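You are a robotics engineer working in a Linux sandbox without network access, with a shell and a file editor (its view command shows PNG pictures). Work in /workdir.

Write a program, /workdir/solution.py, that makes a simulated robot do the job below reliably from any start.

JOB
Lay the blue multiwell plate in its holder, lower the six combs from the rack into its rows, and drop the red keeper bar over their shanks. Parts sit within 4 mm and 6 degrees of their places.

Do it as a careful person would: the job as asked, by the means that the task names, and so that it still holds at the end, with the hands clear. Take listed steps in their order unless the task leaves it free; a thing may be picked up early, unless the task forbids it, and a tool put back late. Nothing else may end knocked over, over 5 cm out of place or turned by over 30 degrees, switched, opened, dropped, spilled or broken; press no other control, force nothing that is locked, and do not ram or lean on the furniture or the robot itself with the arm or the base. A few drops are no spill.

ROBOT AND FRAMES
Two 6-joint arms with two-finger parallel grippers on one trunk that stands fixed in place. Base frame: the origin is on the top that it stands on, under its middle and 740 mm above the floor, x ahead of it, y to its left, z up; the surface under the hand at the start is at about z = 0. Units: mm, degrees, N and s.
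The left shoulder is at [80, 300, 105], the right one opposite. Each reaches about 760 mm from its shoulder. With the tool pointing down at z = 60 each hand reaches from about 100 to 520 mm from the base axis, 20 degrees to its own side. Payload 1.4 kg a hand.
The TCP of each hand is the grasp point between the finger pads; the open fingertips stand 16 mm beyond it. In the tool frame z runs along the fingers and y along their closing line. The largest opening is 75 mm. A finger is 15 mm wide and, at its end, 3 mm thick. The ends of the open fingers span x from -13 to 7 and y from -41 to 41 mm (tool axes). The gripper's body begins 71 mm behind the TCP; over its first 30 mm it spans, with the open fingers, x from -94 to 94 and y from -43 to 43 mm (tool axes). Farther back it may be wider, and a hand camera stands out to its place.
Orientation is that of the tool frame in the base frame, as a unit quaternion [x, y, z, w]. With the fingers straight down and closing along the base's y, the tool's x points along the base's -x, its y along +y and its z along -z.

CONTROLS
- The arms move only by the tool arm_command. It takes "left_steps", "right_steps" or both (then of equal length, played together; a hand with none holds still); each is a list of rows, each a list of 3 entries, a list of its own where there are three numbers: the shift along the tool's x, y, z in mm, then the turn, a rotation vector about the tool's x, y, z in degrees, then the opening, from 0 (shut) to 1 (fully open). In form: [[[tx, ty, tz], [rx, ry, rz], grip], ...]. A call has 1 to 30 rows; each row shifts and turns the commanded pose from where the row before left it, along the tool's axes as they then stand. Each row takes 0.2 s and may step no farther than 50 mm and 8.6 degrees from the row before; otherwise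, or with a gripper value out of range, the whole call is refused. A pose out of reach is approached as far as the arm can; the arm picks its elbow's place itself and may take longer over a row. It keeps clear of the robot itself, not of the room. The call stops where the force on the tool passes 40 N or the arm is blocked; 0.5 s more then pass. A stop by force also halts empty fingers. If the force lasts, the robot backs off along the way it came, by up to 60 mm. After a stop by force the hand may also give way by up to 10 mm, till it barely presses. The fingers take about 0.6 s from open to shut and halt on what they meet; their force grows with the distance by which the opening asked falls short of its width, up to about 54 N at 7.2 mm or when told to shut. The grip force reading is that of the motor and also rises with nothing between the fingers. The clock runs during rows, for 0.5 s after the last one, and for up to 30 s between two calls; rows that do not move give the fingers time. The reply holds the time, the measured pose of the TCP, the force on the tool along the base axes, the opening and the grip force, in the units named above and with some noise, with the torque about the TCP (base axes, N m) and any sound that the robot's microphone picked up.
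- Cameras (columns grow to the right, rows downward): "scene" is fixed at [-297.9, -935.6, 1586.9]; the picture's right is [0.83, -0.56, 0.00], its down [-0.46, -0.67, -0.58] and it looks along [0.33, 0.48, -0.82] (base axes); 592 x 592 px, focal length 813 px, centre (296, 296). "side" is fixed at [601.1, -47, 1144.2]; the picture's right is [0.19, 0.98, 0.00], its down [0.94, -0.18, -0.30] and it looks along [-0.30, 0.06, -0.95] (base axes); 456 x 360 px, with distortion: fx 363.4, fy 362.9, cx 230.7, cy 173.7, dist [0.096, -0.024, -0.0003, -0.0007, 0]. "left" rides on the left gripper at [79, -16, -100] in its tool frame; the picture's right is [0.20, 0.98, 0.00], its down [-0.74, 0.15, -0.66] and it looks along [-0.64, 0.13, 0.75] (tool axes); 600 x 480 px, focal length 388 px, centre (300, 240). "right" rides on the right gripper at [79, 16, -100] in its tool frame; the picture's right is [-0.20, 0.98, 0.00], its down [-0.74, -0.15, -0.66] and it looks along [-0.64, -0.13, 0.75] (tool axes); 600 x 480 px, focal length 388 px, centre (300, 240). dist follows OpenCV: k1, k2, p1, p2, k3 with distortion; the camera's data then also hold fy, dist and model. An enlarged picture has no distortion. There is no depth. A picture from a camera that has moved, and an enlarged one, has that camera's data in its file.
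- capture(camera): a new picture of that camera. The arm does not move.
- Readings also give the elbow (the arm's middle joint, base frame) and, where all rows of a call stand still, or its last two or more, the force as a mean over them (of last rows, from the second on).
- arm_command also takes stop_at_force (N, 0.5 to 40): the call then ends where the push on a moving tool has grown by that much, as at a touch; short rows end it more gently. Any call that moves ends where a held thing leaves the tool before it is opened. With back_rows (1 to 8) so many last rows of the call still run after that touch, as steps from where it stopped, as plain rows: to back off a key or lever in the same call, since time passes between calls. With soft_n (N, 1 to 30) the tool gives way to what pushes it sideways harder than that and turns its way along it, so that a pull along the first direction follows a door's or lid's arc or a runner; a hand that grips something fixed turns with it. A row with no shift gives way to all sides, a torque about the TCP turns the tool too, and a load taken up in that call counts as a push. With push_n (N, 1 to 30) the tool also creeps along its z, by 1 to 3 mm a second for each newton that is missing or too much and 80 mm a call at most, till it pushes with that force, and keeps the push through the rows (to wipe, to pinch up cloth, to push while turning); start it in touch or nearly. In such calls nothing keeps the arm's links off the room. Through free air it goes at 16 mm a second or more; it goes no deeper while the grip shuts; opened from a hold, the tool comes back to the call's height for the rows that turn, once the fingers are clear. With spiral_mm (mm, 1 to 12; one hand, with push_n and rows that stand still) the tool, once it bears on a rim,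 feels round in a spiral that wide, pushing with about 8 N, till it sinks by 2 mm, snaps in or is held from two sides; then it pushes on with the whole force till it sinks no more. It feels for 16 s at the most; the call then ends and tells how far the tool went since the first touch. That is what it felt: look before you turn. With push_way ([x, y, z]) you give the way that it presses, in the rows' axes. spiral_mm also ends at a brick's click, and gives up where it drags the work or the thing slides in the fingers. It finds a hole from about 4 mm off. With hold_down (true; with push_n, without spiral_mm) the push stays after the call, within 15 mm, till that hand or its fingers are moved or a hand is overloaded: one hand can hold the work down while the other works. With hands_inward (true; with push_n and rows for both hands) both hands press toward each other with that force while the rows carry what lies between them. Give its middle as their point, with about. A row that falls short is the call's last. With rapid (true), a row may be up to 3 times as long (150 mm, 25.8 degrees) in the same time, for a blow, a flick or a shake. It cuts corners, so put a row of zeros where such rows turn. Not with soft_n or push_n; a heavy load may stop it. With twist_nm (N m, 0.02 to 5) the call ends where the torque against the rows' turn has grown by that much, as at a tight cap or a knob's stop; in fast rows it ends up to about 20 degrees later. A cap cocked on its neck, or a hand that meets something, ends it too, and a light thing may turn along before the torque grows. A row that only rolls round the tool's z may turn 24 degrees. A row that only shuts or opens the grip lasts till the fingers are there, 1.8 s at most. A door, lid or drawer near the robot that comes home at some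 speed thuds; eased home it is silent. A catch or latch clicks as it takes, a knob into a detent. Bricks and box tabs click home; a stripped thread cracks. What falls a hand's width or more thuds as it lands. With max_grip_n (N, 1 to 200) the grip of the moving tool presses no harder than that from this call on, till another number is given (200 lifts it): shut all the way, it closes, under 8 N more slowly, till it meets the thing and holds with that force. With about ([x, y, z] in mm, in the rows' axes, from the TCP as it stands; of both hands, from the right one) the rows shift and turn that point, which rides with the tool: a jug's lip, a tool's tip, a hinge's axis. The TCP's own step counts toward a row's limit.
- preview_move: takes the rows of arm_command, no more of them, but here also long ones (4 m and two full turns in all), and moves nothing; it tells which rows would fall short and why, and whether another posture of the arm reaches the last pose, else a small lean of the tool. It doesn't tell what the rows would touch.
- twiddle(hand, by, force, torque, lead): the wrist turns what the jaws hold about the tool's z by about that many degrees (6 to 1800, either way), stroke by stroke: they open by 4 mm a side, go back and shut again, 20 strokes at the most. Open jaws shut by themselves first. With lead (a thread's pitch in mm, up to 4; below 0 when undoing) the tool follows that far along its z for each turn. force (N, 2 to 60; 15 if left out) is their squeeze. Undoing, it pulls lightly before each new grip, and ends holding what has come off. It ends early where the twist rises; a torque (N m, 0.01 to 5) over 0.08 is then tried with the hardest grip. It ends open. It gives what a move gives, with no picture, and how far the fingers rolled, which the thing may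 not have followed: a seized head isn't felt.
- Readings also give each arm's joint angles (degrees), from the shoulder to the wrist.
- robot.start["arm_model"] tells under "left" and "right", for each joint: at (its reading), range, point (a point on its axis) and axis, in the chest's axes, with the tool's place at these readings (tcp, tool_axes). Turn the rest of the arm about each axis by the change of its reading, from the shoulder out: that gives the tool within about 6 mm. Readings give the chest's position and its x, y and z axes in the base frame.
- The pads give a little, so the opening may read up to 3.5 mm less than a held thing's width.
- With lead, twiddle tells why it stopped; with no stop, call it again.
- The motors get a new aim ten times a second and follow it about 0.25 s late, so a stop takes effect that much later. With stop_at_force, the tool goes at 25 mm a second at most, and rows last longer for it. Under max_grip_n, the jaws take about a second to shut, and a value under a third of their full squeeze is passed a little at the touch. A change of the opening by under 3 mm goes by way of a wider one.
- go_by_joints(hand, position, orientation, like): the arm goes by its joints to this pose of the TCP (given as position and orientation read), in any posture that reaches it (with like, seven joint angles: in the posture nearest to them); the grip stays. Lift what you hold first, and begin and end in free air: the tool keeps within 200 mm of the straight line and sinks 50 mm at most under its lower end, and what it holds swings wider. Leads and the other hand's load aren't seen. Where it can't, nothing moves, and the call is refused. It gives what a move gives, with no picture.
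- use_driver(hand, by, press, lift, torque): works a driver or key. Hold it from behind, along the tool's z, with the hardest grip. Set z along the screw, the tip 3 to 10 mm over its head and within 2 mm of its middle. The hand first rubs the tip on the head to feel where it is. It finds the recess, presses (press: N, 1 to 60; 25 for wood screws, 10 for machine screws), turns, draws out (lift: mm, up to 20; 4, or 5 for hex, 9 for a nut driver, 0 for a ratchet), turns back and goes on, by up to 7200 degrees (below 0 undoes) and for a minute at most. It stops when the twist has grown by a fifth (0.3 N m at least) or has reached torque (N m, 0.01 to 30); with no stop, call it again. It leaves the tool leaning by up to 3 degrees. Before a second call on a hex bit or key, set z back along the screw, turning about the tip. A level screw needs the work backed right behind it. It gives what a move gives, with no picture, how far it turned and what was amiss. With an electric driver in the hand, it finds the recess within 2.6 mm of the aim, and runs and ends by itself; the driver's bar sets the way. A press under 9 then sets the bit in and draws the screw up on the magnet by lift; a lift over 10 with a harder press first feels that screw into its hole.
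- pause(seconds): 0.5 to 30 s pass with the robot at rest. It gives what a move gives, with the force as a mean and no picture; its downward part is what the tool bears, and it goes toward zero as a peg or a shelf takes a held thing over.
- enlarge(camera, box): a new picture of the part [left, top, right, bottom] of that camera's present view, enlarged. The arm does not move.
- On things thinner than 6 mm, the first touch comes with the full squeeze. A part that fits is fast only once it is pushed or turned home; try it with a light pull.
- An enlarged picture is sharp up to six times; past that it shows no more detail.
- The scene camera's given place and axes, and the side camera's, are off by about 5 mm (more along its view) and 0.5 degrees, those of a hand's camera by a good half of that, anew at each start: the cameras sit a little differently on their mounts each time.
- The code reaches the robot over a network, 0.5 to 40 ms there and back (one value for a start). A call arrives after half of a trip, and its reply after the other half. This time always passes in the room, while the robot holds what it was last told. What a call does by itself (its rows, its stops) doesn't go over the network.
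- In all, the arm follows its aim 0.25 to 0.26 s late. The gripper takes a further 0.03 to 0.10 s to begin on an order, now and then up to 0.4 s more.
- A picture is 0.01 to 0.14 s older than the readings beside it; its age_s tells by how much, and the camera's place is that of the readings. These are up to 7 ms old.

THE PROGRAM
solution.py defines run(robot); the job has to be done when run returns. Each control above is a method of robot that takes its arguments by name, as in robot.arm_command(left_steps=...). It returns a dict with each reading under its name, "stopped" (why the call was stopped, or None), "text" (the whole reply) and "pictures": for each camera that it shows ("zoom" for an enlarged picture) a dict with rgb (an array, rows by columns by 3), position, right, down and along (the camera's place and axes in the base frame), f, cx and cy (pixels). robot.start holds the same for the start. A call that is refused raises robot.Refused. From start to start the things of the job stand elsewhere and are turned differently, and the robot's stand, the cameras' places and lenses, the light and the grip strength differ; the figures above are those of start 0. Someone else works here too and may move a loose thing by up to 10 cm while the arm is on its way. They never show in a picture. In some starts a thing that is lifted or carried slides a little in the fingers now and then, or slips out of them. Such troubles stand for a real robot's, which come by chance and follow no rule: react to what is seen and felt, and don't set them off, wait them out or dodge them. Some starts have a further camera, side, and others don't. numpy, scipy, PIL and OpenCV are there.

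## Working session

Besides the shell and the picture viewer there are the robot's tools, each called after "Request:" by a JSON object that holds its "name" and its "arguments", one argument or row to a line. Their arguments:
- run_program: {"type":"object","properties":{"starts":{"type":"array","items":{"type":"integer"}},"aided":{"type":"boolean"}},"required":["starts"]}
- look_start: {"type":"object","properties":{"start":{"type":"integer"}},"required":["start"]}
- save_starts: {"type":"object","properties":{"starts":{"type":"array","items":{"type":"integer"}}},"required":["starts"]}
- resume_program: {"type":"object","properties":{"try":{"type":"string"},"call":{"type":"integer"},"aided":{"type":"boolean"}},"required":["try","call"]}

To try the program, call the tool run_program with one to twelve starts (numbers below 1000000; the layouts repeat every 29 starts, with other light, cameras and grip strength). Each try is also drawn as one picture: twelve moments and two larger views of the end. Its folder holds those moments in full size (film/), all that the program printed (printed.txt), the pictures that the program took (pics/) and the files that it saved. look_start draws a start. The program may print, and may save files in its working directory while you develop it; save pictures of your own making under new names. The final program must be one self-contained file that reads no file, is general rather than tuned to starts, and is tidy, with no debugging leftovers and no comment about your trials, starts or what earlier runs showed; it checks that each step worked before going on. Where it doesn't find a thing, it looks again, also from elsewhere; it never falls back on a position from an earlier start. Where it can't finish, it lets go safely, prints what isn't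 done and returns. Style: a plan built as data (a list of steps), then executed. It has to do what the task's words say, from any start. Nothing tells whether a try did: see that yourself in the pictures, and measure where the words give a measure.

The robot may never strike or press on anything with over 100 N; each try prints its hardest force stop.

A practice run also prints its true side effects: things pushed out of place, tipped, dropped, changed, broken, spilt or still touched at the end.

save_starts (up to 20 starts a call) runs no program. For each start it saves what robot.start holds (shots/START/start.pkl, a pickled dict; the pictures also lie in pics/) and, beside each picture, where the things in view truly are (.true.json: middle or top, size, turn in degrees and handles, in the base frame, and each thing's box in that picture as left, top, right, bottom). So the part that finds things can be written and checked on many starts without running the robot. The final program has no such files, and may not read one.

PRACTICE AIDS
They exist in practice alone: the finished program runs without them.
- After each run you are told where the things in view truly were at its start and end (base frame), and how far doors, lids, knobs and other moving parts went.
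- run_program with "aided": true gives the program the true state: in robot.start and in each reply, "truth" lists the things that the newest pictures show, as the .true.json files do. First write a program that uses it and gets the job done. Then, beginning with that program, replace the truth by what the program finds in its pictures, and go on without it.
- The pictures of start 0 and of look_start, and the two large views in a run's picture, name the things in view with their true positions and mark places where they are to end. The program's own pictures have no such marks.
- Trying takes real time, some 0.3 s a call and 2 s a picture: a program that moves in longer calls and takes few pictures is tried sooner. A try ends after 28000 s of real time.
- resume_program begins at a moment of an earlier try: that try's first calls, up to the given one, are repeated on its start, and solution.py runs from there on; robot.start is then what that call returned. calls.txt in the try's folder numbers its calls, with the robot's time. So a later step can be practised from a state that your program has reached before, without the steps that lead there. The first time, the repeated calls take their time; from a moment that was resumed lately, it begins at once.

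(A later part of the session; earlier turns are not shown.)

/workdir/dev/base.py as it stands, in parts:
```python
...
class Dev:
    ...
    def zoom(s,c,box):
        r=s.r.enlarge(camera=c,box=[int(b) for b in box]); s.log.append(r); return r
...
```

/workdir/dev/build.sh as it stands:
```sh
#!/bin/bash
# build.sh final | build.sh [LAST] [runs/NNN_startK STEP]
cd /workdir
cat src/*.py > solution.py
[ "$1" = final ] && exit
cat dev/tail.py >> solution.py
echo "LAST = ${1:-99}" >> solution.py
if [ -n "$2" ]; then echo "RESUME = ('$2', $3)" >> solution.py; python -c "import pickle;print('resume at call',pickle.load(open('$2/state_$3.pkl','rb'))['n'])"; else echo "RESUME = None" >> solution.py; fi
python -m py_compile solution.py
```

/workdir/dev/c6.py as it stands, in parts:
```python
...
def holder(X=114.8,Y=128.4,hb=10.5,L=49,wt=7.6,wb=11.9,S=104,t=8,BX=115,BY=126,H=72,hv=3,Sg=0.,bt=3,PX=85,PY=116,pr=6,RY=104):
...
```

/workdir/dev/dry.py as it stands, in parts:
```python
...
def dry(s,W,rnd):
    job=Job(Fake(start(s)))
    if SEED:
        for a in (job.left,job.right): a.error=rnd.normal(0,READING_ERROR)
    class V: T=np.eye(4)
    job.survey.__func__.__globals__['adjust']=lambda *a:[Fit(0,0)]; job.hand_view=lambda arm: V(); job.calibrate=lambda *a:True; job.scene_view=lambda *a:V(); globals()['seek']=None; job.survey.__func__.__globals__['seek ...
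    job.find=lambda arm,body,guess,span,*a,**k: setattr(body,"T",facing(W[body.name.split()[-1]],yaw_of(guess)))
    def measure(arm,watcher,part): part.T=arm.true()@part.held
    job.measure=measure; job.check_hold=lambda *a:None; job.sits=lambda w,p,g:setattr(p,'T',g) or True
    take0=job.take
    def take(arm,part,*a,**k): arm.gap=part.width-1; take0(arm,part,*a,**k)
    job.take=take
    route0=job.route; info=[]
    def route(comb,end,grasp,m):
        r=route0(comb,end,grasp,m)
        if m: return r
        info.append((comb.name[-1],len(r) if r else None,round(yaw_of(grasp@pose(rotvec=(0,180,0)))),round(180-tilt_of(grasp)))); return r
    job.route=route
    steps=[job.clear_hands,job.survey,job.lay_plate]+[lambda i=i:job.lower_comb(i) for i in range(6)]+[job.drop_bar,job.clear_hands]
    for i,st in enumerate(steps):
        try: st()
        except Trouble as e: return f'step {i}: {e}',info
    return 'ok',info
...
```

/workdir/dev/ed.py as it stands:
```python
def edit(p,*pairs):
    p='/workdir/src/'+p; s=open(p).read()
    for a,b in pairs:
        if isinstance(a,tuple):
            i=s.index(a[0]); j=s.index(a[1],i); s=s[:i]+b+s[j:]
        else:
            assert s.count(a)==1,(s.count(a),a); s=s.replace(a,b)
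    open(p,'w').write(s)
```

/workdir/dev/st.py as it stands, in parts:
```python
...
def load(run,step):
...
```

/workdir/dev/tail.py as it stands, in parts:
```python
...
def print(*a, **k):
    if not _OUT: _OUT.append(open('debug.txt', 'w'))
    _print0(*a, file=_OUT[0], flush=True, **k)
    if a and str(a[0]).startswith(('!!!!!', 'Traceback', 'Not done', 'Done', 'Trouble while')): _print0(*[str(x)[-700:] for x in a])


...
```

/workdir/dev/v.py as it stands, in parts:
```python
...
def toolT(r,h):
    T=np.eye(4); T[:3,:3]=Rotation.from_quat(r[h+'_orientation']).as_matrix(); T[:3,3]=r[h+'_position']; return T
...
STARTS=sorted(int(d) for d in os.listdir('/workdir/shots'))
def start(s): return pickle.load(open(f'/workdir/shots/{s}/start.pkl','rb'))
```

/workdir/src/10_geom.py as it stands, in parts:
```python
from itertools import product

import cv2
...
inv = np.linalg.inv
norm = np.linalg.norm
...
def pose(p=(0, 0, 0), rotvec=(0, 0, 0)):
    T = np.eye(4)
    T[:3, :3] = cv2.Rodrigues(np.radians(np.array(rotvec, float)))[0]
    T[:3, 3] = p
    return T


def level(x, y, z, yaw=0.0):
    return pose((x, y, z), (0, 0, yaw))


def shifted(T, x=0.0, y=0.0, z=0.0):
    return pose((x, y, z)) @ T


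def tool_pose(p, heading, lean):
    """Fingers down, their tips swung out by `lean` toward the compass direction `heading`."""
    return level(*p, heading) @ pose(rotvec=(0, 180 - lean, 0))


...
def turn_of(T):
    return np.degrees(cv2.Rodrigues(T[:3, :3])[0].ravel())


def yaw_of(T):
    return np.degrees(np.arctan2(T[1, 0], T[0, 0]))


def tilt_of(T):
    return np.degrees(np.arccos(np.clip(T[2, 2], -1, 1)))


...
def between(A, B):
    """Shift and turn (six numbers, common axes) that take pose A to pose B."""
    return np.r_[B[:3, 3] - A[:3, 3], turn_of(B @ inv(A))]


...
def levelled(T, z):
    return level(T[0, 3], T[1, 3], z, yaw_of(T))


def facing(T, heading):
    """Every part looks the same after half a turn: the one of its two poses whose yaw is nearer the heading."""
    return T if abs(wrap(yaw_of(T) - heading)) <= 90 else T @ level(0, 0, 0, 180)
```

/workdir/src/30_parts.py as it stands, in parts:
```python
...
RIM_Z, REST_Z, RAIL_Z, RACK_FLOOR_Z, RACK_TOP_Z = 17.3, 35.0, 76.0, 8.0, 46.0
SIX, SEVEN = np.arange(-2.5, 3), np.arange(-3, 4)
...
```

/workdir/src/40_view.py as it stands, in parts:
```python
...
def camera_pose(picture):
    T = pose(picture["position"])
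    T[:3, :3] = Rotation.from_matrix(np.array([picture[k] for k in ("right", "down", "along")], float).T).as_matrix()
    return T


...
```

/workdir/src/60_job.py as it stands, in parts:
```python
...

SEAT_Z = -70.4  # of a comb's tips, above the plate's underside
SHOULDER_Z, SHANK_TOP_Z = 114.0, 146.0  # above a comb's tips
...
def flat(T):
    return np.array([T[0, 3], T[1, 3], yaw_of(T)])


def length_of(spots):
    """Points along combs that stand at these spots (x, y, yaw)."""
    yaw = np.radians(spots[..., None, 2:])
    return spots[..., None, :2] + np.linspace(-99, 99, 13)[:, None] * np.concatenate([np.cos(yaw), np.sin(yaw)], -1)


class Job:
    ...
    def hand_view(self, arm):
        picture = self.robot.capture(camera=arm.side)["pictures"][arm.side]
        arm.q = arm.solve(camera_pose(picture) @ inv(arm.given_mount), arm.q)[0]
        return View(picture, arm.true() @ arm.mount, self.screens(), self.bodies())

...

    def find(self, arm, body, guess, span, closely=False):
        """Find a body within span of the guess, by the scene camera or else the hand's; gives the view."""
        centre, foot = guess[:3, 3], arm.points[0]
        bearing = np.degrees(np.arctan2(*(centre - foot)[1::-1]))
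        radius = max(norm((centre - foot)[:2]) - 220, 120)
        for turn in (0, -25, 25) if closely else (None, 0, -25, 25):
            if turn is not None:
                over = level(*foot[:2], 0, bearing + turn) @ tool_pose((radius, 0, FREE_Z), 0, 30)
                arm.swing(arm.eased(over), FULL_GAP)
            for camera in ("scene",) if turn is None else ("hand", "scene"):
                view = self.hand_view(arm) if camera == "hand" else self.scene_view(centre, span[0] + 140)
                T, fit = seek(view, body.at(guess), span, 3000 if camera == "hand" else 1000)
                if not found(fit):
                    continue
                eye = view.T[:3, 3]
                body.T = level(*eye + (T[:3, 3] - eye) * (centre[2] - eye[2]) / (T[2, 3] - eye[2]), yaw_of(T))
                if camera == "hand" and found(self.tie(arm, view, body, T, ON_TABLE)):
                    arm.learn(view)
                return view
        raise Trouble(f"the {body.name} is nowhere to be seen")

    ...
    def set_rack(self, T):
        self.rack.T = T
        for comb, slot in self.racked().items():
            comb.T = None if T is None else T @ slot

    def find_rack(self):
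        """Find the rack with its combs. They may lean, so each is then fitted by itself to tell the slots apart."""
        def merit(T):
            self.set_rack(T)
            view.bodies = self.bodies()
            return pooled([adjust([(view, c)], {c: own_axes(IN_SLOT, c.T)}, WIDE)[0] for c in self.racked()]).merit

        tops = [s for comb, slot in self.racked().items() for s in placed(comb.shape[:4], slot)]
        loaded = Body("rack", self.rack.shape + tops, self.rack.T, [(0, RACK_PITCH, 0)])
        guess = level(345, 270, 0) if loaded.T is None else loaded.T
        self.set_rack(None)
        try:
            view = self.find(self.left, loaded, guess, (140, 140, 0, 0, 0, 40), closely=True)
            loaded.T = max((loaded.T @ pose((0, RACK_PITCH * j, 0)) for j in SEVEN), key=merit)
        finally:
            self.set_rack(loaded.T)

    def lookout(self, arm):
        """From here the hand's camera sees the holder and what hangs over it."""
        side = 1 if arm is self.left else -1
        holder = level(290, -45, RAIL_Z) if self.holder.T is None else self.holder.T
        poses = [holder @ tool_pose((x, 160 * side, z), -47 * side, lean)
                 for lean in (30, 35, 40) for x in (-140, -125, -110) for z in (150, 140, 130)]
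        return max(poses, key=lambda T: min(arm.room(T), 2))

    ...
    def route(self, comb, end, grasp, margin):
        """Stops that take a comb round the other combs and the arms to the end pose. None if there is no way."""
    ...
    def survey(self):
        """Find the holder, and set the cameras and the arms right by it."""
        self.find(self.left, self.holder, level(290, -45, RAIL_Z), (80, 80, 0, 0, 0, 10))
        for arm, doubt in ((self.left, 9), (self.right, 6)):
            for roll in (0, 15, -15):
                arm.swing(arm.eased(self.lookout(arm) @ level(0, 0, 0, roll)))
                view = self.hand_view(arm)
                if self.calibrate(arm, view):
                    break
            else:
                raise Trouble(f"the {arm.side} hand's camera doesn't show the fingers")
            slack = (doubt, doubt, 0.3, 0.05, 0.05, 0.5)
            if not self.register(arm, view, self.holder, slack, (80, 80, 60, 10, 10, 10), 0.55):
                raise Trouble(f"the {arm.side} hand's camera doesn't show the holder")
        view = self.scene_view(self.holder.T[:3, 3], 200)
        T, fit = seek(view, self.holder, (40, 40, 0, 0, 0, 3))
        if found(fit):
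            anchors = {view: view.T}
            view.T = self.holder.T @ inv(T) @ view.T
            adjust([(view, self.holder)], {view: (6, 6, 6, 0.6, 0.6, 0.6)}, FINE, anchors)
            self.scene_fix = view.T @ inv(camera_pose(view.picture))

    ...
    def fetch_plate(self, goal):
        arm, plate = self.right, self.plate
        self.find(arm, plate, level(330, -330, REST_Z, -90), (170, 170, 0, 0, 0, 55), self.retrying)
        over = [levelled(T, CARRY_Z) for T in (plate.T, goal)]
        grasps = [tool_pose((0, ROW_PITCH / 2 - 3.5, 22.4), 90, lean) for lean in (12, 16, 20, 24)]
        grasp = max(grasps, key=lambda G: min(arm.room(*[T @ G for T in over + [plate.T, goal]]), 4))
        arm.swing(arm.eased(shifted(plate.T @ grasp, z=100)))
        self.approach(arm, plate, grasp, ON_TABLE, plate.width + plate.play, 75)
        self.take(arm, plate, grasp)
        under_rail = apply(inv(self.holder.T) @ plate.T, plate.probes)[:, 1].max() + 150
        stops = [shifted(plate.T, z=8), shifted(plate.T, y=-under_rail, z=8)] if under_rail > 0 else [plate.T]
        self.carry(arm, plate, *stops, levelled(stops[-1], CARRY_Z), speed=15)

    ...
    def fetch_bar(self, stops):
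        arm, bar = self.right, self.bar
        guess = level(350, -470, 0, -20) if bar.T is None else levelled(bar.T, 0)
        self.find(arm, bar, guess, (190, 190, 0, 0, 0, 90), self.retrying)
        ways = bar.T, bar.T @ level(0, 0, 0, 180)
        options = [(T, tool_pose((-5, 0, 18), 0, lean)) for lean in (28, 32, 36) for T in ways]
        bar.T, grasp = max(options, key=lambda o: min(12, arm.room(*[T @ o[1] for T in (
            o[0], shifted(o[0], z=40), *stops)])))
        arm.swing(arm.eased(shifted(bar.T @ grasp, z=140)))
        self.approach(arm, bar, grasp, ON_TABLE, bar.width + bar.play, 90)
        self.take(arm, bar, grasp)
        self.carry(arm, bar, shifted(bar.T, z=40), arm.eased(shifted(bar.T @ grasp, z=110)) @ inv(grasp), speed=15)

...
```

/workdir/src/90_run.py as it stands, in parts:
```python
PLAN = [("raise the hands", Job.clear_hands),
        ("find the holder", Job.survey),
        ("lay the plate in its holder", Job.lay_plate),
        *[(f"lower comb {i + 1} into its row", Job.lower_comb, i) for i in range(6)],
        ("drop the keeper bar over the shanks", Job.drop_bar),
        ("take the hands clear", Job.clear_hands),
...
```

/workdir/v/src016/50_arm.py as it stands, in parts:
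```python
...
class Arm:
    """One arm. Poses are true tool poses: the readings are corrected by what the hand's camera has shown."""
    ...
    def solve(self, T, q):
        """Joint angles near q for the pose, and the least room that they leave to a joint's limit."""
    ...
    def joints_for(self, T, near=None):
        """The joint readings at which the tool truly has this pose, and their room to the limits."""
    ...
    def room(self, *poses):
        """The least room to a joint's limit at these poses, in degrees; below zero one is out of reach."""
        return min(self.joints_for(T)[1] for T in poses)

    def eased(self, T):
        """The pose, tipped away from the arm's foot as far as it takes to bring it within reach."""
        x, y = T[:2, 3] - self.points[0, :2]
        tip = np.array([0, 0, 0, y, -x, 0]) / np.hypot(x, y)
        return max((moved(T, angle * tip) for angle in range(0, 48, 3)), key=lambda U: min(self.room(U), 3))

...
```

```bash
cd /workdir/dev && cat > m1.py <<'EOF'
from v import *
import glob
np.set_printoptions(suppress=True,precision=2,linewidth=200)
for run in ['019_start73','019_start88','019_start71','019_start90']:
    d='/workdir/runs/'+run; log=pickle.load(open(d+'/log.pkl','rb')); st=pickle.load(open(d+'/start.pkl','rb'))
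    for side in('left',):
        a=Arm(type('F',(),dict(start=st))(),side); last=None; D=[]
        for e in log:
            r=e['reply']
            if side+'_position' in r: last=toolT(r,side); q=a.q
            if side in r['pictures'] and last is not None:
                Tp=camera_pose(r['pictures'][side])@inv(a.given_mount)
                D.append(between(np.eye(4),inv(last)@Tp))
        D=np.array(D); print(run,side,'mount',a.given_mount[:3,3],'pic-reply median',np.median(D,0),'sd',D.std(0))
d='/workdir/runs/019_start73'; log=pickle.load(open(d+'/log.pkl','rb')); a=Arm(type('F',(),dict(start=pickle.load(open(d+'/start.pkl','rb'))))(),'left')
for e in log[148:165]:
    r=e['reply']
    if 'left_position' in r: T=toolT(r,'left'); print(e['n'],'reply',T[:3,3],turn_of(T),len(e['args']['left_steps']),np.sum([x[0] for x in e['args']['left_steps']],0), e['arm']['aim']-e['arm']['q'])
    if 'left' in r['pictures']: T=camera_pose(r['pictures']['left'])@inv(a.given_mount); print(e['n'],'pic  ',T[:3,3],turn_of(T))
EOF
python m1.py
```

```text
019_start73 left mount [  78.08  -16.86 -100.22] pic-reply median [-0.07  0.99  0.61 -0.09  0.02  0.03] sd [0.2  0.59 0.13 0.07 0.04 0.06]
019_start88 left mount [  78.06  -17.19 -100.45] pic-reply median [ 0.03  0.71  0.68 -0.05  0.06  0.06] sd [0.25 0.5  0.18 0.05 0.05 0.04]
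019_start71 left mount [  78.01  -16.1  -100.32] pic-reply median [ 0.3   0.32  0.4  -0.03 -0.01 -0.05] sd [0.26 0.2  0.22 0.05 0.05 0.04]
019_start90 left mount [ 79.27 -16.79 -99.88] pic-reply median [-0.57 -0.13  0.01 -0.06  0.05 -0.01] sd [0.41 0.18 0.37 0.04 0.04 0.03]
149 reply [326.7 -20.3 238. ] [ 87.46 120.16 -30.04] 2 [ 0.03  0.23 -0.37] [ 0.04 -0.01 -0.14  0.21  0.1   0.13]
150 pic   [327.83 -20.11 237.19] [ 87.51 120.23 -29.84]
153 reply [326.7 -20.3 239. ] [ 87.59 120.12 -29.87] 2 [ 0.03 -0.43 -0.19] [ 0.18 -0.39  0.63 -0.37  0.37  0.34]
154 pic   [328.06 -20.34 238.42] [ 87.46 120.13 -29.62]
157 reply [326.5 -20.5 238.9] [ 87.59 120.12 -29.87] 2 [-0.37 -0.34 -0.19] [ 0.12 -0.29  0.36 -0.15  0.15  0.09]
158 pic   [327.79 -20.56 238.39] [ 87.5  120.11 -29.63]
161 reply [326.4 -20.5 238.9] [ 87.59 120.12 -29.87] 2 [-0.15 -0.36  0.03] [ 0.17 -0.28  0.34 -0.14  0.14  0.  ]
162 pic   [327.67 -20.57 238.38] [ 87.51 120.12 -29.63]Traceback (most recent call last):
  File "/workdir/dev/m1.py", line 18, in <module>
    if 'left_position' in r: T=toolT(r,'left'); print(e['n'],'reply',T[:3,3],turn_of(T),len(e['args']['left_steps']),np.sum([x[0] for x in e['args']['left_steps']],0), e['arm']['aim']-e['arm']['q'])
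                                                                                            ~~~~~~~~~^^^^^^^^^^^^^^
KeyError: 'left_steps'
```

```bash
cd /workdir/dev && python - <<'EOF'
from ed import edit
edit('10_geom.py',
('from itertools import product\n','''"""Lay the multiwell plate in its holder, lower the six combs into its rows, and drop the keeper bar over them.

Things are found by fitting the outlines of their shapes to the edges in the pictures. The arms' readings are only
roughly true, so a held part is lined up with its place by sight: by its own hand's camera, by the other hand's and
by the scene camera. The steps are listed in PLAN at the end; each checks its result, and is tried again if it fails.
"""
from itertools import product
'''))
edit('60_job.py',
('''        arm.q = arm.solve(camera_pose(picture) @ inv(arm.given_mount), arm.q)[0]
''',''),
('''SEAT_Z =''','''# The stretches of the bench that are searched: the middle of each, and its half widths along the same six axes.
HOLDER_AREA = level(290, -45, RAIL_Z), (80, 80, 0, 0, 0, 10)
PLATE_AREA = level(330, -330, REST_Z, -90), (170, 170, 0, 0, 0, 55)
RACK_AREA = level(345, 270, 0), (140, 140, 0, 0, 0, 40)
BAR_AREA = level(350, -470, 0, -20), (190, 190, 0, 0, 0, 90)

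SEAT_Z ='''),
('''    def find(self, arm, body, guess, span, closely=False):
        """Find a body within span of the guess, by the scene camera or else the hand's; gives the view."""
''','''    def find(self, arm, body, area, closely=False):
        """Search for a body in its area, or round where it was last: from afar, then by hand. Gives the view."""
        guess, span = area if body.T is None else (levelled(body.T, area[0][2, 3]), area[1])
'''),
('''        guess = level(345, 270, 0) if loaded.T is None else loaded.T
''',''),
('loaded, guess, (140, 140, 0, 0, 0, 40), closely=True)','loaded, RACK_AREA, closely=True)'),
('holder = level(290, -45, RAIL_Z) if','holder = HOLDER_AREA[0] if'),
('''        self.find(self.left, self.holder, level(290, -45, RAIL_Z), (80, 80, 0, 0, 0, 10))
''','''        middle, span = HOLDER_AREA
        self.holder.T = None
        self.find(self.left, self.holder, (middle, np.multiply(span, 2 if self.retrying else 1)))
'''),
('''        self.find(arm, plate, level(330, -330, REST_Z, -90), (170, 170, 0, 0, 0, 55), self.retrying)
''','''        self.find(arm, plate, PLATE_AREA, closely=self.retrying)
'''),
('''        guess = level(350, -470, 0, -20) if bar.T is None else levelled(bar.T, 0)
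        self.find(arm, bar, guess, (190, 190, 0, 0, 0, 90), self.retrying)
''','''        self.find(arm, bar, BAR_AREA, closely=self.retrying)
'''))
s=open('dry.py').read()
s=s.replace('''job.find=lambda arm,body,guess,span,*a,**k: setattr(body,"T",facing(W[body.name.split()[-1]],yaw_of(guess)))''','''job.find=lambda arm,body,area,*a,**k: setattr(body,"T",facing(W[body.name.split()[-1]],yaw_of(area[0])))
    job.find_rack=lambda: job.set_rack(W['rack'])''')
open('dry.py','w').write(s)
EOF
sed -n '/def find(/,/nowhere/p' ../src/60_job.py; OMP_NUM_THREADS=1 python dry.py | cut -c1-50
```

```text
    def find(self, arm, body, area, closely=False):
        """Search for a body in its area, or round where it was last: from afar, then by hand. Gives the view."""
        guess, span = area if body.T is None else (levelled(body.T, area[0][2, 3]), area[1])
        centre, foot = guess[:3, 3], arm.points[0]
        bearing = np.degrees(np.arctan2(*(centre - foot)[1::-1]))
        radius = max(norm((centre - foot)[:2]) - 220, 120)
        for turn in (0, -25, 25) if closely else (None, 0, -25, 25):
            if turn is not None:
                over = level(*foot[:2], 0, bearing + turn) @ tool_pose((radius, 0, FREE_Z), 0, 30)
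                arm.swing(arm.eased(over), FULL_GAP)
            for camera in ("scene",) if turn is None else ("hand", "scene"):
                view = self.hand_view(arm) if camera == "hand" else self.scene_view(centre, span[0] + 140)
                T, fit = seek(view, body.at(guess), span, 3000 if camera == "hand" else 1000)
                if not found(fit):
                    continue
                eye = view.T[:3, 3]
                body.T = level(*eye + (T[:3, 3] - eye) * (centre[2] - eye[2]) / (T[2, 3] - eye[2]), yaw_of(T))
                if camera == "hand" and found(self.tie(arm, view, body, T, ON_TABLE)):
                    arm.learn(view)
                return view
        raise Trouble(f"the {body.name} is nowhere to be seen")
0 H[308. -22.] R[422. 291.   2.] ok 1:6/20/35 2:8/
1 H[308. -22.] R[380. 305.  -9.] ok 1:6/20/35 2:7/
2 H[308. -22.] R[379. 286. -25.] ok 1:5/30/35 2:6/
3 H[258. -72.] R[300. 242.   5.] ok 1:6/10/40 2:7/
4 H[308. -22.] R[292. 327.  12.] ok 1:7/10/40 2:8/
5 H[308. -22.] R[371. 269. -15.] ok 1:5/20/35 2:7/
6 H[258. -72.] R[342. 233. -16.] ok 1:5/20/35 2:7/
7 H[258. -72.] R[339. 235.  16.] ok 1:6/5/40 2:9/5
8 H[308. -22.] R[399. 289.   0.] ok 1:6/20/35 2:8/
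10 H[258. -72.] R[282. 273. -22.] ok 1:6/20/35 2:7
11 H[308. -22.] R[374. 260.   4.] ok 1:5/20/40 2:8
12 H[308. -72.] R[414. 259.   7.] ok 1:6/20/40 2:9
13 H[308. -72.] R[377. 263. -25.] ok 1:6/30/40 2:7
15 H[308. -22.] R[354. 330. -21.] ok 1:6/20/35 2:7
16 H[258. -72.] R[272. 291. -16.] ok 1:6/20/40 2:7
17 H[258. -72.] R[290. 287. -19.] ok 1:6/20/35 2:7
18 H[258. -72.] R[365. 212.   4.] ok 1:5/10/35 2:9
19 H[308. -72.] R[314. 291.  28.] ok 1:7/5/45 2:8/
```

```bash
cd /workdir && dev/build.sh final && python -m py_compile solution.py && awk 'length>120' solution.py | wc -l && wc -l solution.py && tail -3 solution.py && cp -r src v/src020
```

```text
0
1244 solution.py
            print("Not done: " + "; ".join(entry[0] for entry in PLAN[index:]))
            return
    print("Done: plate, six combs and keeper bar are in place.")
```

Request:
{"name": "run_program", "arguments": {
  "starts": [9,14,20,21,22,23,24,25,26,27,28]
}}

```text
start 9: the simulator could not run this start; take another

start 14: the simulator could not run this start; take another

start 20: the program ran to its end; ended at 401 s after 300 calls; force stops 0; side effects: none; picture: runs/020_start20/film.png
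truly, at the start (base frame, mm): blue multiwell plate middle [333.0, -294.0, 44.0], turned -86.0 degrees; slim pipette comb middle [379.0, 155.0, 81.0], turned 1.0 degrees; slim pipette comb middle [378.0, 197.0, 81.0], turned 1.0 degrees; slim pipette comb middle [377.0, 239.0, 81.0], turned 1.0 degrees; slim pipette comb middle [376.0, 281.0, 81.0], turned 1.0 degrees; slim pipette comb middle [374.0, 323.0, 81.0], turned 1.0 degrees; slim pipette comb middle [373.0, 365.0, 81.0], turned 1.0 degrees; keeper bar middle [450.0, -513.0, 7.0], turned 141.0 degrees; six-row rack middle [376.0, 258.0, 23.0], turned 1.0 degrees; rest block middle [333.0, -294.0, 17.0], turned -86.0 degrees; tube case middle [638.0, -447.0, 43.0], turned -89.0 degrees; leaflet middle [594.0, -39.0, 142.0], turned -90.0 degrees; plate case middle [638.0, 403.0, 43.0], turned -92.0 degrees
truly, at the end (base frame, mm): blue multiwell plate middle [308.0, -23.0, 86.0], turned -90.0 degrees; slim pipette comb middle [385.0, -22.0, 79.0], turned -90.0 degrees; slim pipette comb middle [355.0, -23.0, 79.0], turned -90.0 degrees; slim pipette comb middle [325.0, -23.0, 79.0], turned -90.0 degrees; slim pipette comb middle [294.0, -23.0, 79.0], turned -90.0 degrees; slim pipette comb middle [264.0, -22.0, 79.0], turned -90.0 degrees; slim pipette comb middle [234.0, -23.0, 79.0], turned -90.0 degrees; keeper bar middle [309.0, -22.0, 127.0], turned 90.0 degrees; rest block middle [333.0, -294.0, 17.0], turned -86.0 degrees; six-row rack middle [376.0, 258.0, 23.0], turned 1.0 degrees
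Done: plate, six combs and keeper bar are in place.

start 21: the program ran to its end; ended at 509 s after 349 calls; force stops 0; side effects: none; picture: runs/020_start21/film.png
truly, at the start (base frame, mm): blue multiwell plate middle [353.0, -320.0, 44.0], turned -109.0 degrees; slim pipette comb middle [366.0, 203.0, 81.0], turned -3.0 degrees; slim pipette comb middle [368.0, 245.0, 81.0], turned -3.0 degrees; slim pipette comb middle [370.0, 287.0, 81.0], turned -3.0 degrees; slim pipette comb middle [372.0, 329.0, 81.0], turned -3.0 degrees; slim pipette comb middle [374.0, 371.0, 81.0], turned -3.0 degrees; slim pipette comb middle [376.0, 412.0, 81.0], turned -3.0 degrees; keeper bar middle [409.0, -505.0, 7.0], turned 134.0 degrees; rest block middle [353.0, -320.0, 17.0], turned -109.0 degrees; six-row rack middle [371.0, 306.0, 23.0], turned -3.0 degrees; tube case middle [588.0, -447.0, 43.0], turned -89.0 degrees; leaflet middle [598.0, -40.0, 142.0], turned -90.0 degrees; plate case middle [588.0, 403.0, 43.0], turned -92.0 degrees
truly, at the end (base frame, mm): blue multiwell plate middle [258.0, -23.0, 86.0], turned -90.0 degrees; slim pipette comb middle [335.0, -24.0, 79.0], turned -90.0 degrees; slim pipette comb middle [304.0, -23.0, 79.0], turned -90.0 degrees; slim pipette comb middle [274.0, -24.0, 79.0], turned -90.0 degrees; slim pipette comb middle [244.0, -24.0, 79.0], turned -90.0 degrees; slim pipette comb middle [213.0, -23.0, 79.0], turned -90.0 degrees; slim pipette comb middle [183.0, -24.0, 79.0], turned -90.0 degrees; keeper bar middle [258.0, -24.0, 127.0], turned 90.0 degrees; rest block middle [353.0, -320.0, 17.0], turned -109.0 degrees; six-row rack middle [371.0, 306.0, 23.0], turned -3.0 degrees
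Trouble: the left arm was stopped: stopped in row 8 (left hand): the held thing left the tool; the commanded pose is now the measured one
Trouble: the left arm was stopped: stopped in row 9 (left hand): the held thing left the tool; the commanded pose is now the measured one
Done: plate, six combs and keeper bar are in place.

start 22: the program ran to its end; ended at 502 s after 372 calls; force stops 0; side effects: none; picture: runs/020_start22/film.png
truly, at the start (base frame, mm): blue multiwell plate middle [279.0, -315.0, 44.0], turned -111.0 degrees; slim pipette comb middle [258.0, 173.0, 81.0], turned 2.0 degrees; slim pipette comb middle [256.0, 215.0, 81.0], turned 2.0 degrees; slim pipette comb middle [256.0, 254.0, 81.0], turned 2.0 degrees; slim pipette comb middle [254.0, 295.0, 81.0], turned 2.0 degrees; slim pipette comb middle [253.0, 341.0, 81.0], turned 2.0 degrees; slim pipette comb middle [252.0, 383.0, 81.0], turned 2.0 degrees; keeper bar middle [294.0, -563.0, 7.0], turned -142.0 degrees; rest block middle [279.0, -315.0, 17.0], turned -111.0 degrees; six-row rack middle [255.0, 276.0, 23.0], turned 2.0 degrees; plate case middle [588.0, 353.0, 43.0], turned -92.0 degrees; leaflet middle [541.0, -119.0, 142.0], turned -96.0 degrees; tube case middle [588.0, -497.0, 43.0], turned -89.0 degrees
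truly, at the end (base frame, mm): blue multiwell plate middle [258.0, -73.0, 86.0], turned -90.0 degrees; slim pipette comb middle [334.0, -73.0, 79.0], turned -90.0 degrees; slim pipette comb middle [304.0, -73.0, 79.0], turned -90.0 degrees; slim pipette comb middle [274.0, -74.0, 79.0], turned -90.0 degrees; slim pipette comb middle [244.0, -73.0, 79.0], turned -90.0 degrees; slim pipette comb middle [213.0, -73.0, 79.0], turned -90.0 degrees; slim pipette comb middle [183.0, -74.0, 79.0], turned -90.0 degrees; keeper bar middle [259.0, -74.0, 127.0], turned -89.0 degrees; rest block middle [279.0, -315.0, 17.0], turned -111.0 degrees; six-row rack middle [255.0, 276.0, 23.0], turned 2.0 degrees; leaflet middle [541.0, -119.0, 142.0], turned -96.0 degrees
Trouble: there is no way for comb 4
Trouble: there is no way for comb 4
Trouble: there is no way for comb 4
Trouble: there is no way for comb 4
Done: plate, six combs and keeper bar are in place.

start 23: the program ran to its end; ended at 416 s after 308 calls; force stops 0; side effects: none; picture: runs/020_start23/film.png
truly, at the start (base frame, mm): blue multiwell plate middle [311.0, -354.0, 44.0], turned -106.0 degrees; slim pipette comb middle [246.0, 187.0, 81.0], turned -9.0 degrees; slim pipette comb middle [252.0, 225.0, 81.0], turned -9.0 degrees; slim pipette comb middle [258.0, 270.0, 81.0], turned -9.0 degrees; slim pipette comb middle [265.0, 312.0, 81.0], turned -9.0 degrees; slim pipette comb middle [271.0, 353.0, 81.0], turned -9.0 degrees; slim pipette comb middle [278.0, 394.0, 81.0], turned -9.0 degrees; keeper bar middle [373.0, -485.0, 7.0], turned -98.0 degrees; rest block middle [311.0, -354.0, 17.0], turned -106.0 degrees; six-row rack middle [261.0, 289.0, 23.0], turned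 -9.0 degrees; plate case middle [588.0, 353.0, 43.0], turned -91.0 degrees; leaflet middle [558.0, -92.0, 142.0], turned -83.0 degrees; tube case middle [588.0, -497.0, 43.0], turned -88.0 degrees
truly, at the end (base frame, mm): blue multiwell plate middle [259.0, -73.0, 86.0], turned -90.0 degrees; slim pipette comb middle [336.0, -73.0, 79.0], turned -90.0 degrees; slim pipette comb middle [304.0, -73.0, 79.0], turned -90.0 degrees; slim pipette comb middle [275.0, -73.0, 79.0], turned -90.0 degrees; slim pipette comb middle [245.0, -73.0, 79.0], turned -90.0 degrees; slim pipette comb middle [214.0, -73.0, 79.0], turned -90.0 degrees; slim pipette comb middle [183.0, -72.0, 79.0], turned -90.0 degrees; keeper bar middle [259.0, -72.0, 127.0], turned -90.0 degrees; rest block middle [311.0, -354.0, 17.0], turned -106.0 degrees; six-row rack middle [261.0, 289.0, 23.0], turned -9.0 degrees; leaflet middle [558.0, -92.0, 142.0], turned -83.0 degrees
Done: plate, six combs and keeper bar are in place.

start 24: the program ran to its end; ended at 562 s after 387 calls; force stops 0; side effects: none; picture: runs/020_start24/film.png
truly, at the start (base frame, mm): blue multiwell plate middle [419.0, -270.0, 44.0], turned -82.0 degrees; slim pipette comb middle [333.0, 209.0, 81.0], turned -21.0 degrees; slim pipette comb middle [348.0, 248.0, 81.0], turned -21.0 degrees; slim pipette comb middle [362.0, 284.0, 81.0], turned -21.0 degrees; slim pipette comb middle [378.0, 327.0, 81.0], turned -21.0 degrees; slim pipette comb middle [393.0, 366.0, 81.0], turned -21.0 degrees; slim pipette comb middle [407.0, 405.0, 81.0], turned -21.0 degrees; keeper bar middle [152.0, -137.0, 7.0], turned -141.0 degrees; six-row rack middle [370.0, 305.0, 23.0], turned -21.0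 degrees; rest block middle [419.0, -270.0, 17.0], turned -82.0 degrees; leaflet middle [643.0, 45.0, 142.0], turned -91.0 degrees; plate case middle [638.0, 403.0, 43.0], turned -91.0 degrees; tube case middle [638.0, -447.0, 43.0], turned -89.0 degrees
truly, at the end (base frame, mm): blue multiwell plate middle [308.0, -22.0, 86.0], turned -90.0 degrees; slim pipette comb middle [385.0, -23.0, 79.0], turned -90.0 degrees; slim pipette comb middle [353.0, -23.0, 79.0], turned -90.0 degrees; slim pipette comb middle [324.0, -23.0, 79.0], turned -90.0 degrees; slim pipette comb middle [293.0, -21.0, 79.0], turned -90.0 degrees; slim pipette comb middle [263.0, -22.0, 79.0], turned -90.0 degrees; slim pipette comb middle [233.0, -23.0, 79.0], turned -90.0 degrees; keeper bar middle [152.0, -137.0, 7.0], turned -141.0 degrees; six-row rack middle [370.0, 305.0, 23.0], turned -21.0 degrees; rest block middle [419.0, -270.0, 17.0], turned -82.0 degrees
Trouble: the right arm was stopped: stopped in row 10 (right hand): the held thing left the tool; the commanded pose is now the measured one
Trouble: the keeper bar is nowhere to be seen
Trouble: the keeper bar is nowhere to be seen
Trouble: the keeper bar is nowhere to be seen
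Trouble: the keeper bar is nowhere to be seen
Trouble: the keeper bar is nowhere to be seen
Trouble: the keeper bar is nowhere to be seen
Not done: drop the keeper bar over the shanks; take the hands clear; see that all is in place

start 25: the program ran to its end; ended at 465 s after 340 calls; force stops 0; side effects: none; picture: runs/020_start25/film.png
truly, at the start (base frame, mm): blue multiwell plate middle [317.0, -348.0, 44.0], turned -64.0 degrees; slim pipette comb middle [291.0, 157.0, 81.0], turned -27.0 degrees; slim pipette comb middle [310.0, 195.0, 81.0], turned -27.0 degrees; slim pipette comb middle [329.0, 232.0, 81.0], turned -27.0 degrees; slim pipette comb middle [348.0, 269.0, 81.0], turned -27.0 degrees; slim pipette comb middle [366.0, 307.0, 81.0], turned -27.0 degrees; slim pipette comb middle [386.0, 344.0, 81.0], turned -27.0 degrees; keeper bar middle [383.0, -549.0, 7.0], turned -111.0 degrees; rest block middle [317.0, -348.0, 17.0], turned -64.0 degrees; six-row rack middle [337.0, 249.0, 23.0], turned -27.0 degrees; tube case middle [588.0, -497.0, 43.0], turned -89.0 degrees; plate case middle [588.0, 353.0, 43.0], turned -92.0 degrees; leaflet middle [589.0, -33.0, 142.0], turned -88.0 degrees
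truly, at the end (base frame, mm): blue multiwell plate middle [258.0, -73.0, 86.0], turned -90.0 degrees; slim pipette comb middle [335.0, -73.0, 79.0], turned -90.0 degrees; slim pipette comb middle [305.0, -73.0, 79.0], turned -90.0 degrees; slim pipette comb middle [274.0, -73.0, 79.0], turned -90.0 degrees; slim pipette comb middle [244.0, -73.0, 79.0], turned -90.0 degrees; slim pipette comb middle [213.0, -73.0, 79.0], turned -90.0 degrees; slim pipette comb middle [182.0, -74.0, 79.0], turned -90.0 degrees; keeper bar middle [259.0, -73.0, 127.0], turned -90.0 degrees; rest block middle [317.0, -348.0, 17.0], turned -64.0 degrees; six-row rack middle [337.0, 249.0, 23.0], turned -27.0 degrees
Trouble: the right arm was stopped: stopped in row 8 (right hand): the held thing left the tool; the commanded pose is now the measured one
Trouble: the comb 2 has slipped out of the fingers
Done: plate, six combs and keeper bar are in place.

start 26: the program ran to its end; ended at 417 s after 319 calls; force stops 0; side effects: none; picture: runs/020_start26/film.png
truly, at the start (base frame, mm): blue multiwell plate middle [303.0, -281.0, 44.0], turned -72.0 degrees; slim pipette comb middle [252.0, 230.0, 81.0], turned -14.0 degrees; slim pipette comb middle [262.0, 274.0, 81.0], turned -14.0 degrees; slim pipette comb middle [272.0, 315.0, 81.0], turned -14.0 degrees; slim pipette comb middle [282.0, 355.0, 81.0], turned -14.0 degrees; slim pipette comb middle [292.0, 396.0, 81.0], turned -14.0 degrees; slim pipette comb middle [302.0, 437.0, 81.0], turned -14.0 degrees; keeper bar middle [417.0, -428.0, 7.0], turned -105.0 degrees; six-row rack middle [277.0, 333.0, 23.0], turned -14.0 degrees; rest block middle [303.0, -281.0, 17.0], turned -72.0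 degrees; tube case middle [638.0, -447.0, 43.0], turned -89.0 degrees; plate case middle [638.0, 403.0, 43.0], turned -92.0 degrees; leaflet middle [601.0, 43.0, 142.0], turned -91.0 degrees
truly, at the end (base frame, mm): blue multiwell plate middle [308.0, -22.0, 86.0], turned -90.0 degrees; slim pipette comb middle [385.0, -23.0, 79.0], turned -90.0 degrees; slim pipette comb middle [355.0, -23.0, 79.0], turned -90.0 degrees; slim pipette comb middle [325.0, -23.0, 79.0], turned -90.0 degrees; slim pipette comb middle [294.0, -23.0, 79.0], turned -90.0 degrees; slim pipette comb middle [263.0, -21.0, 79.0], turned -90.0 degrees; slim pipette comb middle [233.0, -23.0, 79.0], turned -90.0 degrees; keeper bar middle [309.0, -22.0, 127.0], turned -90.0 degrees; rest block middle [303.0, -281.0, 17.0], turned -72.0 degrees; six-row rack middle [277.0, 333.0, 23.0], turned -14.0 degrees
Done: plate, six combs and keeper bar are in place.

start 27: the program ran to its end; ended at 497 s after 352 calls; force stops 0; side effects: none; picture: runs/020_start27/film.png
truly, at the start (base frame, mm): blue multiwell plate middle [375.0, -332.0, 44.0], turned -87.0 degrees; slim pipette comb middle [362.0, 145.0, 81.0], turned 12.0 degrees; slim pipette comb middle [353.0, 186.0, 81.0], turned 12.0 degrees; slim pipette comb middle [345.0, 228.0, 81.0], turned 12.0 degrees; slim pipette comb middle [336.0, 269.0, 81.0], turned 12.0 degrees; slim pipette comb middle [327.0, 310.0, 81.0], turned 12.0 degrees; slim pipette comb middle [319.0, 351.0, 81.0], turned 12.0 degrees; keeper bar middle [332.0, -533.0, 7.0], turned -139.0 degrees; rest block middle [375.0, -332.0, 17.0], turned -87.0 degrees; six-row rack middle [341.0, 246.0, 23.0], turned 12.0 degrees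; plate case middle [588.0, 353.0, 43.0], turned -91.0 degrees; tube case middle [588.0, -497.0, 43.0], turned -88.0 degrees; leaflet middle [594.0, -17.0, 142.0], turned -91.0 degrees
truly, at the end (base frame, mm): blue multiwell plate middle [259.0, -73.0, 86.0], turned -90.0 degrees; slim pipette comb middle [335.0, -73.0, 79.0], turned -90.0 degrees; slim pipette comb middle [305.0, -74.0, 79.0], turned -90.0 degrees; slim pipette comb middle [275.0, -74.0, 79.0], turned -90.0 degrees; slim pipette comb middle [245.0, -73.0, 79.0], turned -90.0 degrees; slim pipette comb middle [214.0, -74.0, 79.0], turned -90.0 degrees; slim pipette comb middle [183.0, -74.0, 79.0], turned -90.0 degrees; keeper bar middle [259.0, -73.0, 127.0], turned -90.0 degrees; rest block middle [375.0, -332.0, 17.0], turned -87.0 degrees; six-row rack middle [341.0, 246.0, 23.0], turned 12.0 degrees
Trouble: the left arm was stopped: stopped in row 8 (left hand): the held thing left the tool; the commanded pose is now the measured one
Trouble: the left arm was stopped: stopped in row 8 (left hand): the held thing left the tool; the commanded pose is now the measured one
Trouble: the left arm was stopped: stopped in row 7 (left hand): the held thing left the tool; the commanded pose is now the measured one
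Done: plate, six combs and keeper bar are in place.

start 28: the program ran to its end; ended at 433 s after 308 calls; force stops 0; side effects: none; picture: runs/020_start28/film.png
truly, at the start (base frame, mm): blue multiwell plate middle [259.0, -392.0, 44.0], turned -116.0 degrees; slim pipette comb middle [368.0, 166.0, 81.0], turned 0.0 degrees; slim pipette comb middle [368.0, 208.0, 81.0], turned 0.0 degrees; slim pipette comb middle [369.0, 250.0, 81.0], turned 0.0 degrees; slim pipette comb middle [369.0, 292.0, 81.0], turned 0.0 degrees; slim pipette comb middle [369.0, 334.0, 81.0], turned 0.0 degrees; slim pipette comb middle [369.0, 376.0, 81.0], turned 0.0 degrees; keeper bar middle [320.0, -542.0, 7.0], turned -88.0 degrees; six-row rack middle [369.0, 269.0, 23.0], turned 0.0 degrees; rest block middle [259.0, -392.0, 17.0], turned -116.0 degrees; leaflet middle [571.0, -124.0, 142.0], turned -84.0 degrees; tube case middle [588.0, -497.0, 43.0], turned -89.0 degrees; plate case middle [588.0, 353.0, 43.0], turned -92.0 degrees
truly, at the end (base frame, mm): blue multiwell plate middle [259.0, -72.0, 86.0], turned -90.0 degrees; slim pipette comb middle [336.0, -72.0, 79.0], turned -90.0 degrees; slim pipette comb middle [305.0, -73.0, 79.0], turned -90.0 degrees; slim pipette comb middle [275.0, -73.0, 79.0], turned -90.0 degrees; slim pipette comb middle [244.0, -73.0, 79.0], turned -90.0 degrees; slim pipette comb middle [214.0, -73.0, 79.0], turned -90.0 degrees; slim pipette comb middle [184.0, -73.0, 79.0], turned -90.0 degrees; keeper bar middle [259.0, -73.0, 127.0], turned -89.0 degrees; rest block middle [259.0, -392.0, 17.0], turned -116.0 degrees; six-row rack middle [369.0, 269.0, 23.0], turned 0.0 degrees
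Trouble: the keeper bar isn't where it was
Done: plate, six combs and keeper bar are in place.
```

Request:
{"name": "save_starts", "arguments": {
  "starts": [20,21,22,23,24,25,26,27,28]
}}

```text
shots/20: start.pkl, pics/000_scene.true.json, pics/000_right.true.json, pics/000_left.true.json, pics/000_side.true.json
shots/21: start.pkl, pics/000_scene.true.json, pics/000_right.true.json, pics/000_left.true.json, pics/000_side.true.json
shots/22: start.pkl, pics/000_scene.true.json, pics/000_right.true.json, pics/000_left.true.json, pics/000_side.true.json
shots/23: start.pkl, pics/000_scene.true.json, pics/000_right.true.json, pics/000_left.true.json, pics/000_side.true.json
shots/24: start.pkl, pics/000_scene.true.json, pics/000_right.true.json, pics/000_left.true.json, pics/000_side.true.json
shots/25: start.pkl, pics/000_scene.true.json, pics/000_right.true.json, pics/000_left.true.json, pics/000_side.true.json
shots/26: start.pkl, pics/000_scene.true.json, pics/000_right.true.json, pics/000_left.true.json, pics/000_side.true.json
shots/27: start.pkl, pics/000_scene.true.json, pics/000_right.true.json, pics/000_left.true.json, pics/000_side.true.json
shots/28: start.pkl, pics/000_scene.true.json, pics/000_right.true.json, pics/000_left.true.json, pics/000_side.true.json
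```

```bash
cd /workdir && python - <<'EOF'
import cv2,numpy as np,glob
a=cv2.imread('runs/020_start24/pics/000_scene.png'); fs=sorted(glob.glob('runs/020_start24/film/*')); print(fs[-3:])
b=cv2.imread([f for f in sorted(glob.glob('runs/020_start24/pics/*zoom.png'))][-1])
b=cv2.resize(b,(a.shape[0],a.shape[0]))
cv2.imwrite('v/t.png',np.hstack([a,b]))
EOF
```

```text
['runs/020_start24/film/09_346s.png', 'runs/020_start24/film/10_453s.png', 'runs/020_start24/film/11_562s.png']
```

View /workdir/v/t.png

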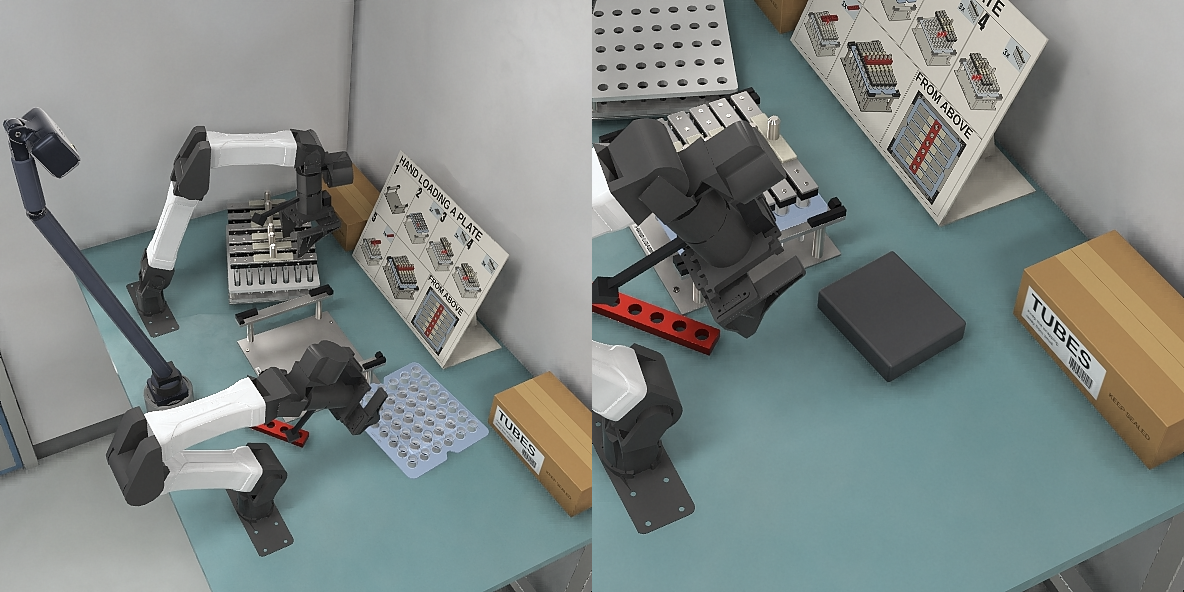

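```bash
cd /workdir/dev && cat > g1.py <<'EOF'
from v import *
np.set_printoptions(suppress=True,precision=1,linewidth=200)
job=Job(type('F',(),dict(start=start(24)))()); a=job.right
print(a.limits.tolist())
for z in(215,170):
  for r in(100,120,160,200,260):
    T=a.eased(level(60,-300,0,20)@tool_pose((r,0,z),0,0)); print(z,r,round(180-tilt_of(T)),round(a.room(T),1),end=' | ')
  print()
for yaw in(129,-51):
  for lean in(0,10,20,28,36):
    B=level(152,-137,0,yaw); G=tool_pose((-5,0,18),0,lean)
    print(yaw,lean,[round(a.room(shifted(B@G,z=z))) for z in(0,40,140)],round(a.room(B@G@pose((0,0,-90)))),'place',[round(a.room(level(hx+dx,hy+dy,z)@G)) for hx,hy in((308,-22),(258,-72)) for dx,dy,z in((60,-170,172),(0,0,172),(0,0,120))])
EOF
python g1.py; for s in 0 1 2; do OMP_NUM_THREADS=1 python dry.py $s | grep -v ' ok ' | cut -c1-170; done;  OMP_NUM_THREADS=1 python dry.py | tail -9 | cut -c1-110
```

```text
[[-148.0, 173.0], [-88.0, 118.0], [2.0, 175.0], [-88.0, 88.0], [2.0, 178.0], [-118.0, 118.0]]
215 100 33 3.4 | 215 120 27 3.3 | 215 160 21 4.7 | 215 200 15 3.6 | 215 260 15 5.9 | 
170 100 18 3.3 | 170 120 12 3.5 | 170 160 6 4.2 | 170 200 3 4.3 | 170 260 3 4.7 | 
129 0 [-184, -184, -184] -184 place [-7, -14, 2, -3, -4, 8]
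129 10 [-177, -177, -177] -172 place [5, -3, 11, 7, 3, 15]
129 20 [-168, -168, -168] 14 place [16, 7, 20, 16, 10, 22]
129 28 [-161, -161, -161] 12 place [25, 14, 27, 24, 15, 27]
129 36 [-153, -153, -153] 8 place [35, 21, 33, 32, 20, 31]
-51 0 [18, 18, 1] 12 place [-7, -14, 2, -3, -4, 8]
-51 10 [9, 9, -2] 4 place [5, -3, 11, 7, 3, 15]
-51 20 [-1, -1, -7] -8 place [16, 7, 20, 16, 10, 22]
-51 28 [-8, -8, -11] -17 place [25, 14, 27, 24, 15, 27]
-51 36 [-16, -16, -16] -25 place [35, 21, 33, 32, 20, 31]
Still running in the background as job /tmp/bash_jobs.1000/39d6d63d9a32 (pid 8768).
```

```bash
cat /tmp/bash_jobs.1000/39d6d63d9a32/stdout | tail -n +14 | cut -c1-170; ps aux | grep dry.py | head -5; uptime
```

```text
agent     8960  0.0  0.0   4320  2620 ?        S    04:42   0:00 grep dry.py
 04:42:12 up  8:43,  0 users,  load average: 2.13, 1.93, 1.65
```

```bash
cd /workdir/dev && cp -r ../src ../v/src020b && cat > g2.py <<'EOF'
from v import *
np.set_printoptions(suppress=True,precision=1,linewidth=200)
job=Job(type('F',(),dict(start=start(22)))()); a=job.right
print([a.joints_for(tool_pose((300,-300,100),h,10))[0] for h in(0,30)])
print(np.array([start(s)['pictures']['scene']['position'] for s in STARTS]).round().astype(int).tolist())
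job.holder.T=level(258,-72,76); job.right.q=job.right.joints_for(job.lookout(job.right))[0]; job.placed=job.combs[:3]
for i in range(3): job.combs[i].T=level(258-30.25*SIX[i],-72,5.6,-90)
for x in(240,245,250,255,260):
    job.set_rack(level(x,276,0,2)); c=job.combs[3]; G=level(0,0,133,10)@tool_pose((-2.5,0,0),0,40)
    print(x,'foot clearance',round(norm(length_of(flat(c.T))-job.left.points[0,:2],axis=1).min()-70),'route',bool(job.route(c,level(218,-72,110,-90),G,0)))
EOF
OMP_NUM_THREADS=1 python g2.py
```

```text
[array([ -0. ,  -6.4, 115.4,  61. ,  90. ,   0. ]), array([  1.6,  -6.5, 115.4,  62.2,  85.3, -28. ])]
[[-298, -936, 1587], [-42, -592, 989], [-48, -618, 910], [-47, -793, 836], [82, -594, 970], [576, -719, 798], [-149, -868, 1261], [-203, -749, 737], [-89, -3, 628], [-456, -853, 1079], [-223, -703, 696], [368, -691, 995], [294, -762, 883], [6, -548, 931], [544, -897, 771], [-342, -601, 850], [-258, -691, 837], [-78, -2, 643], [-85, -792, 788], [-109, 412, 1000], [-187, -894, 1267], [-228, -692, 711], [-243, -1092, 1304], [-331, -1156, 1455], [-132, -548, 874], [436, -693, 967], [499, -627, 967]]
240 foot clearance 11 route False
245 foot clearance 16 route False
250 foot clearance 21 route True
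255 foot clearance 26 route True
260 foot clearance 31 route True
```

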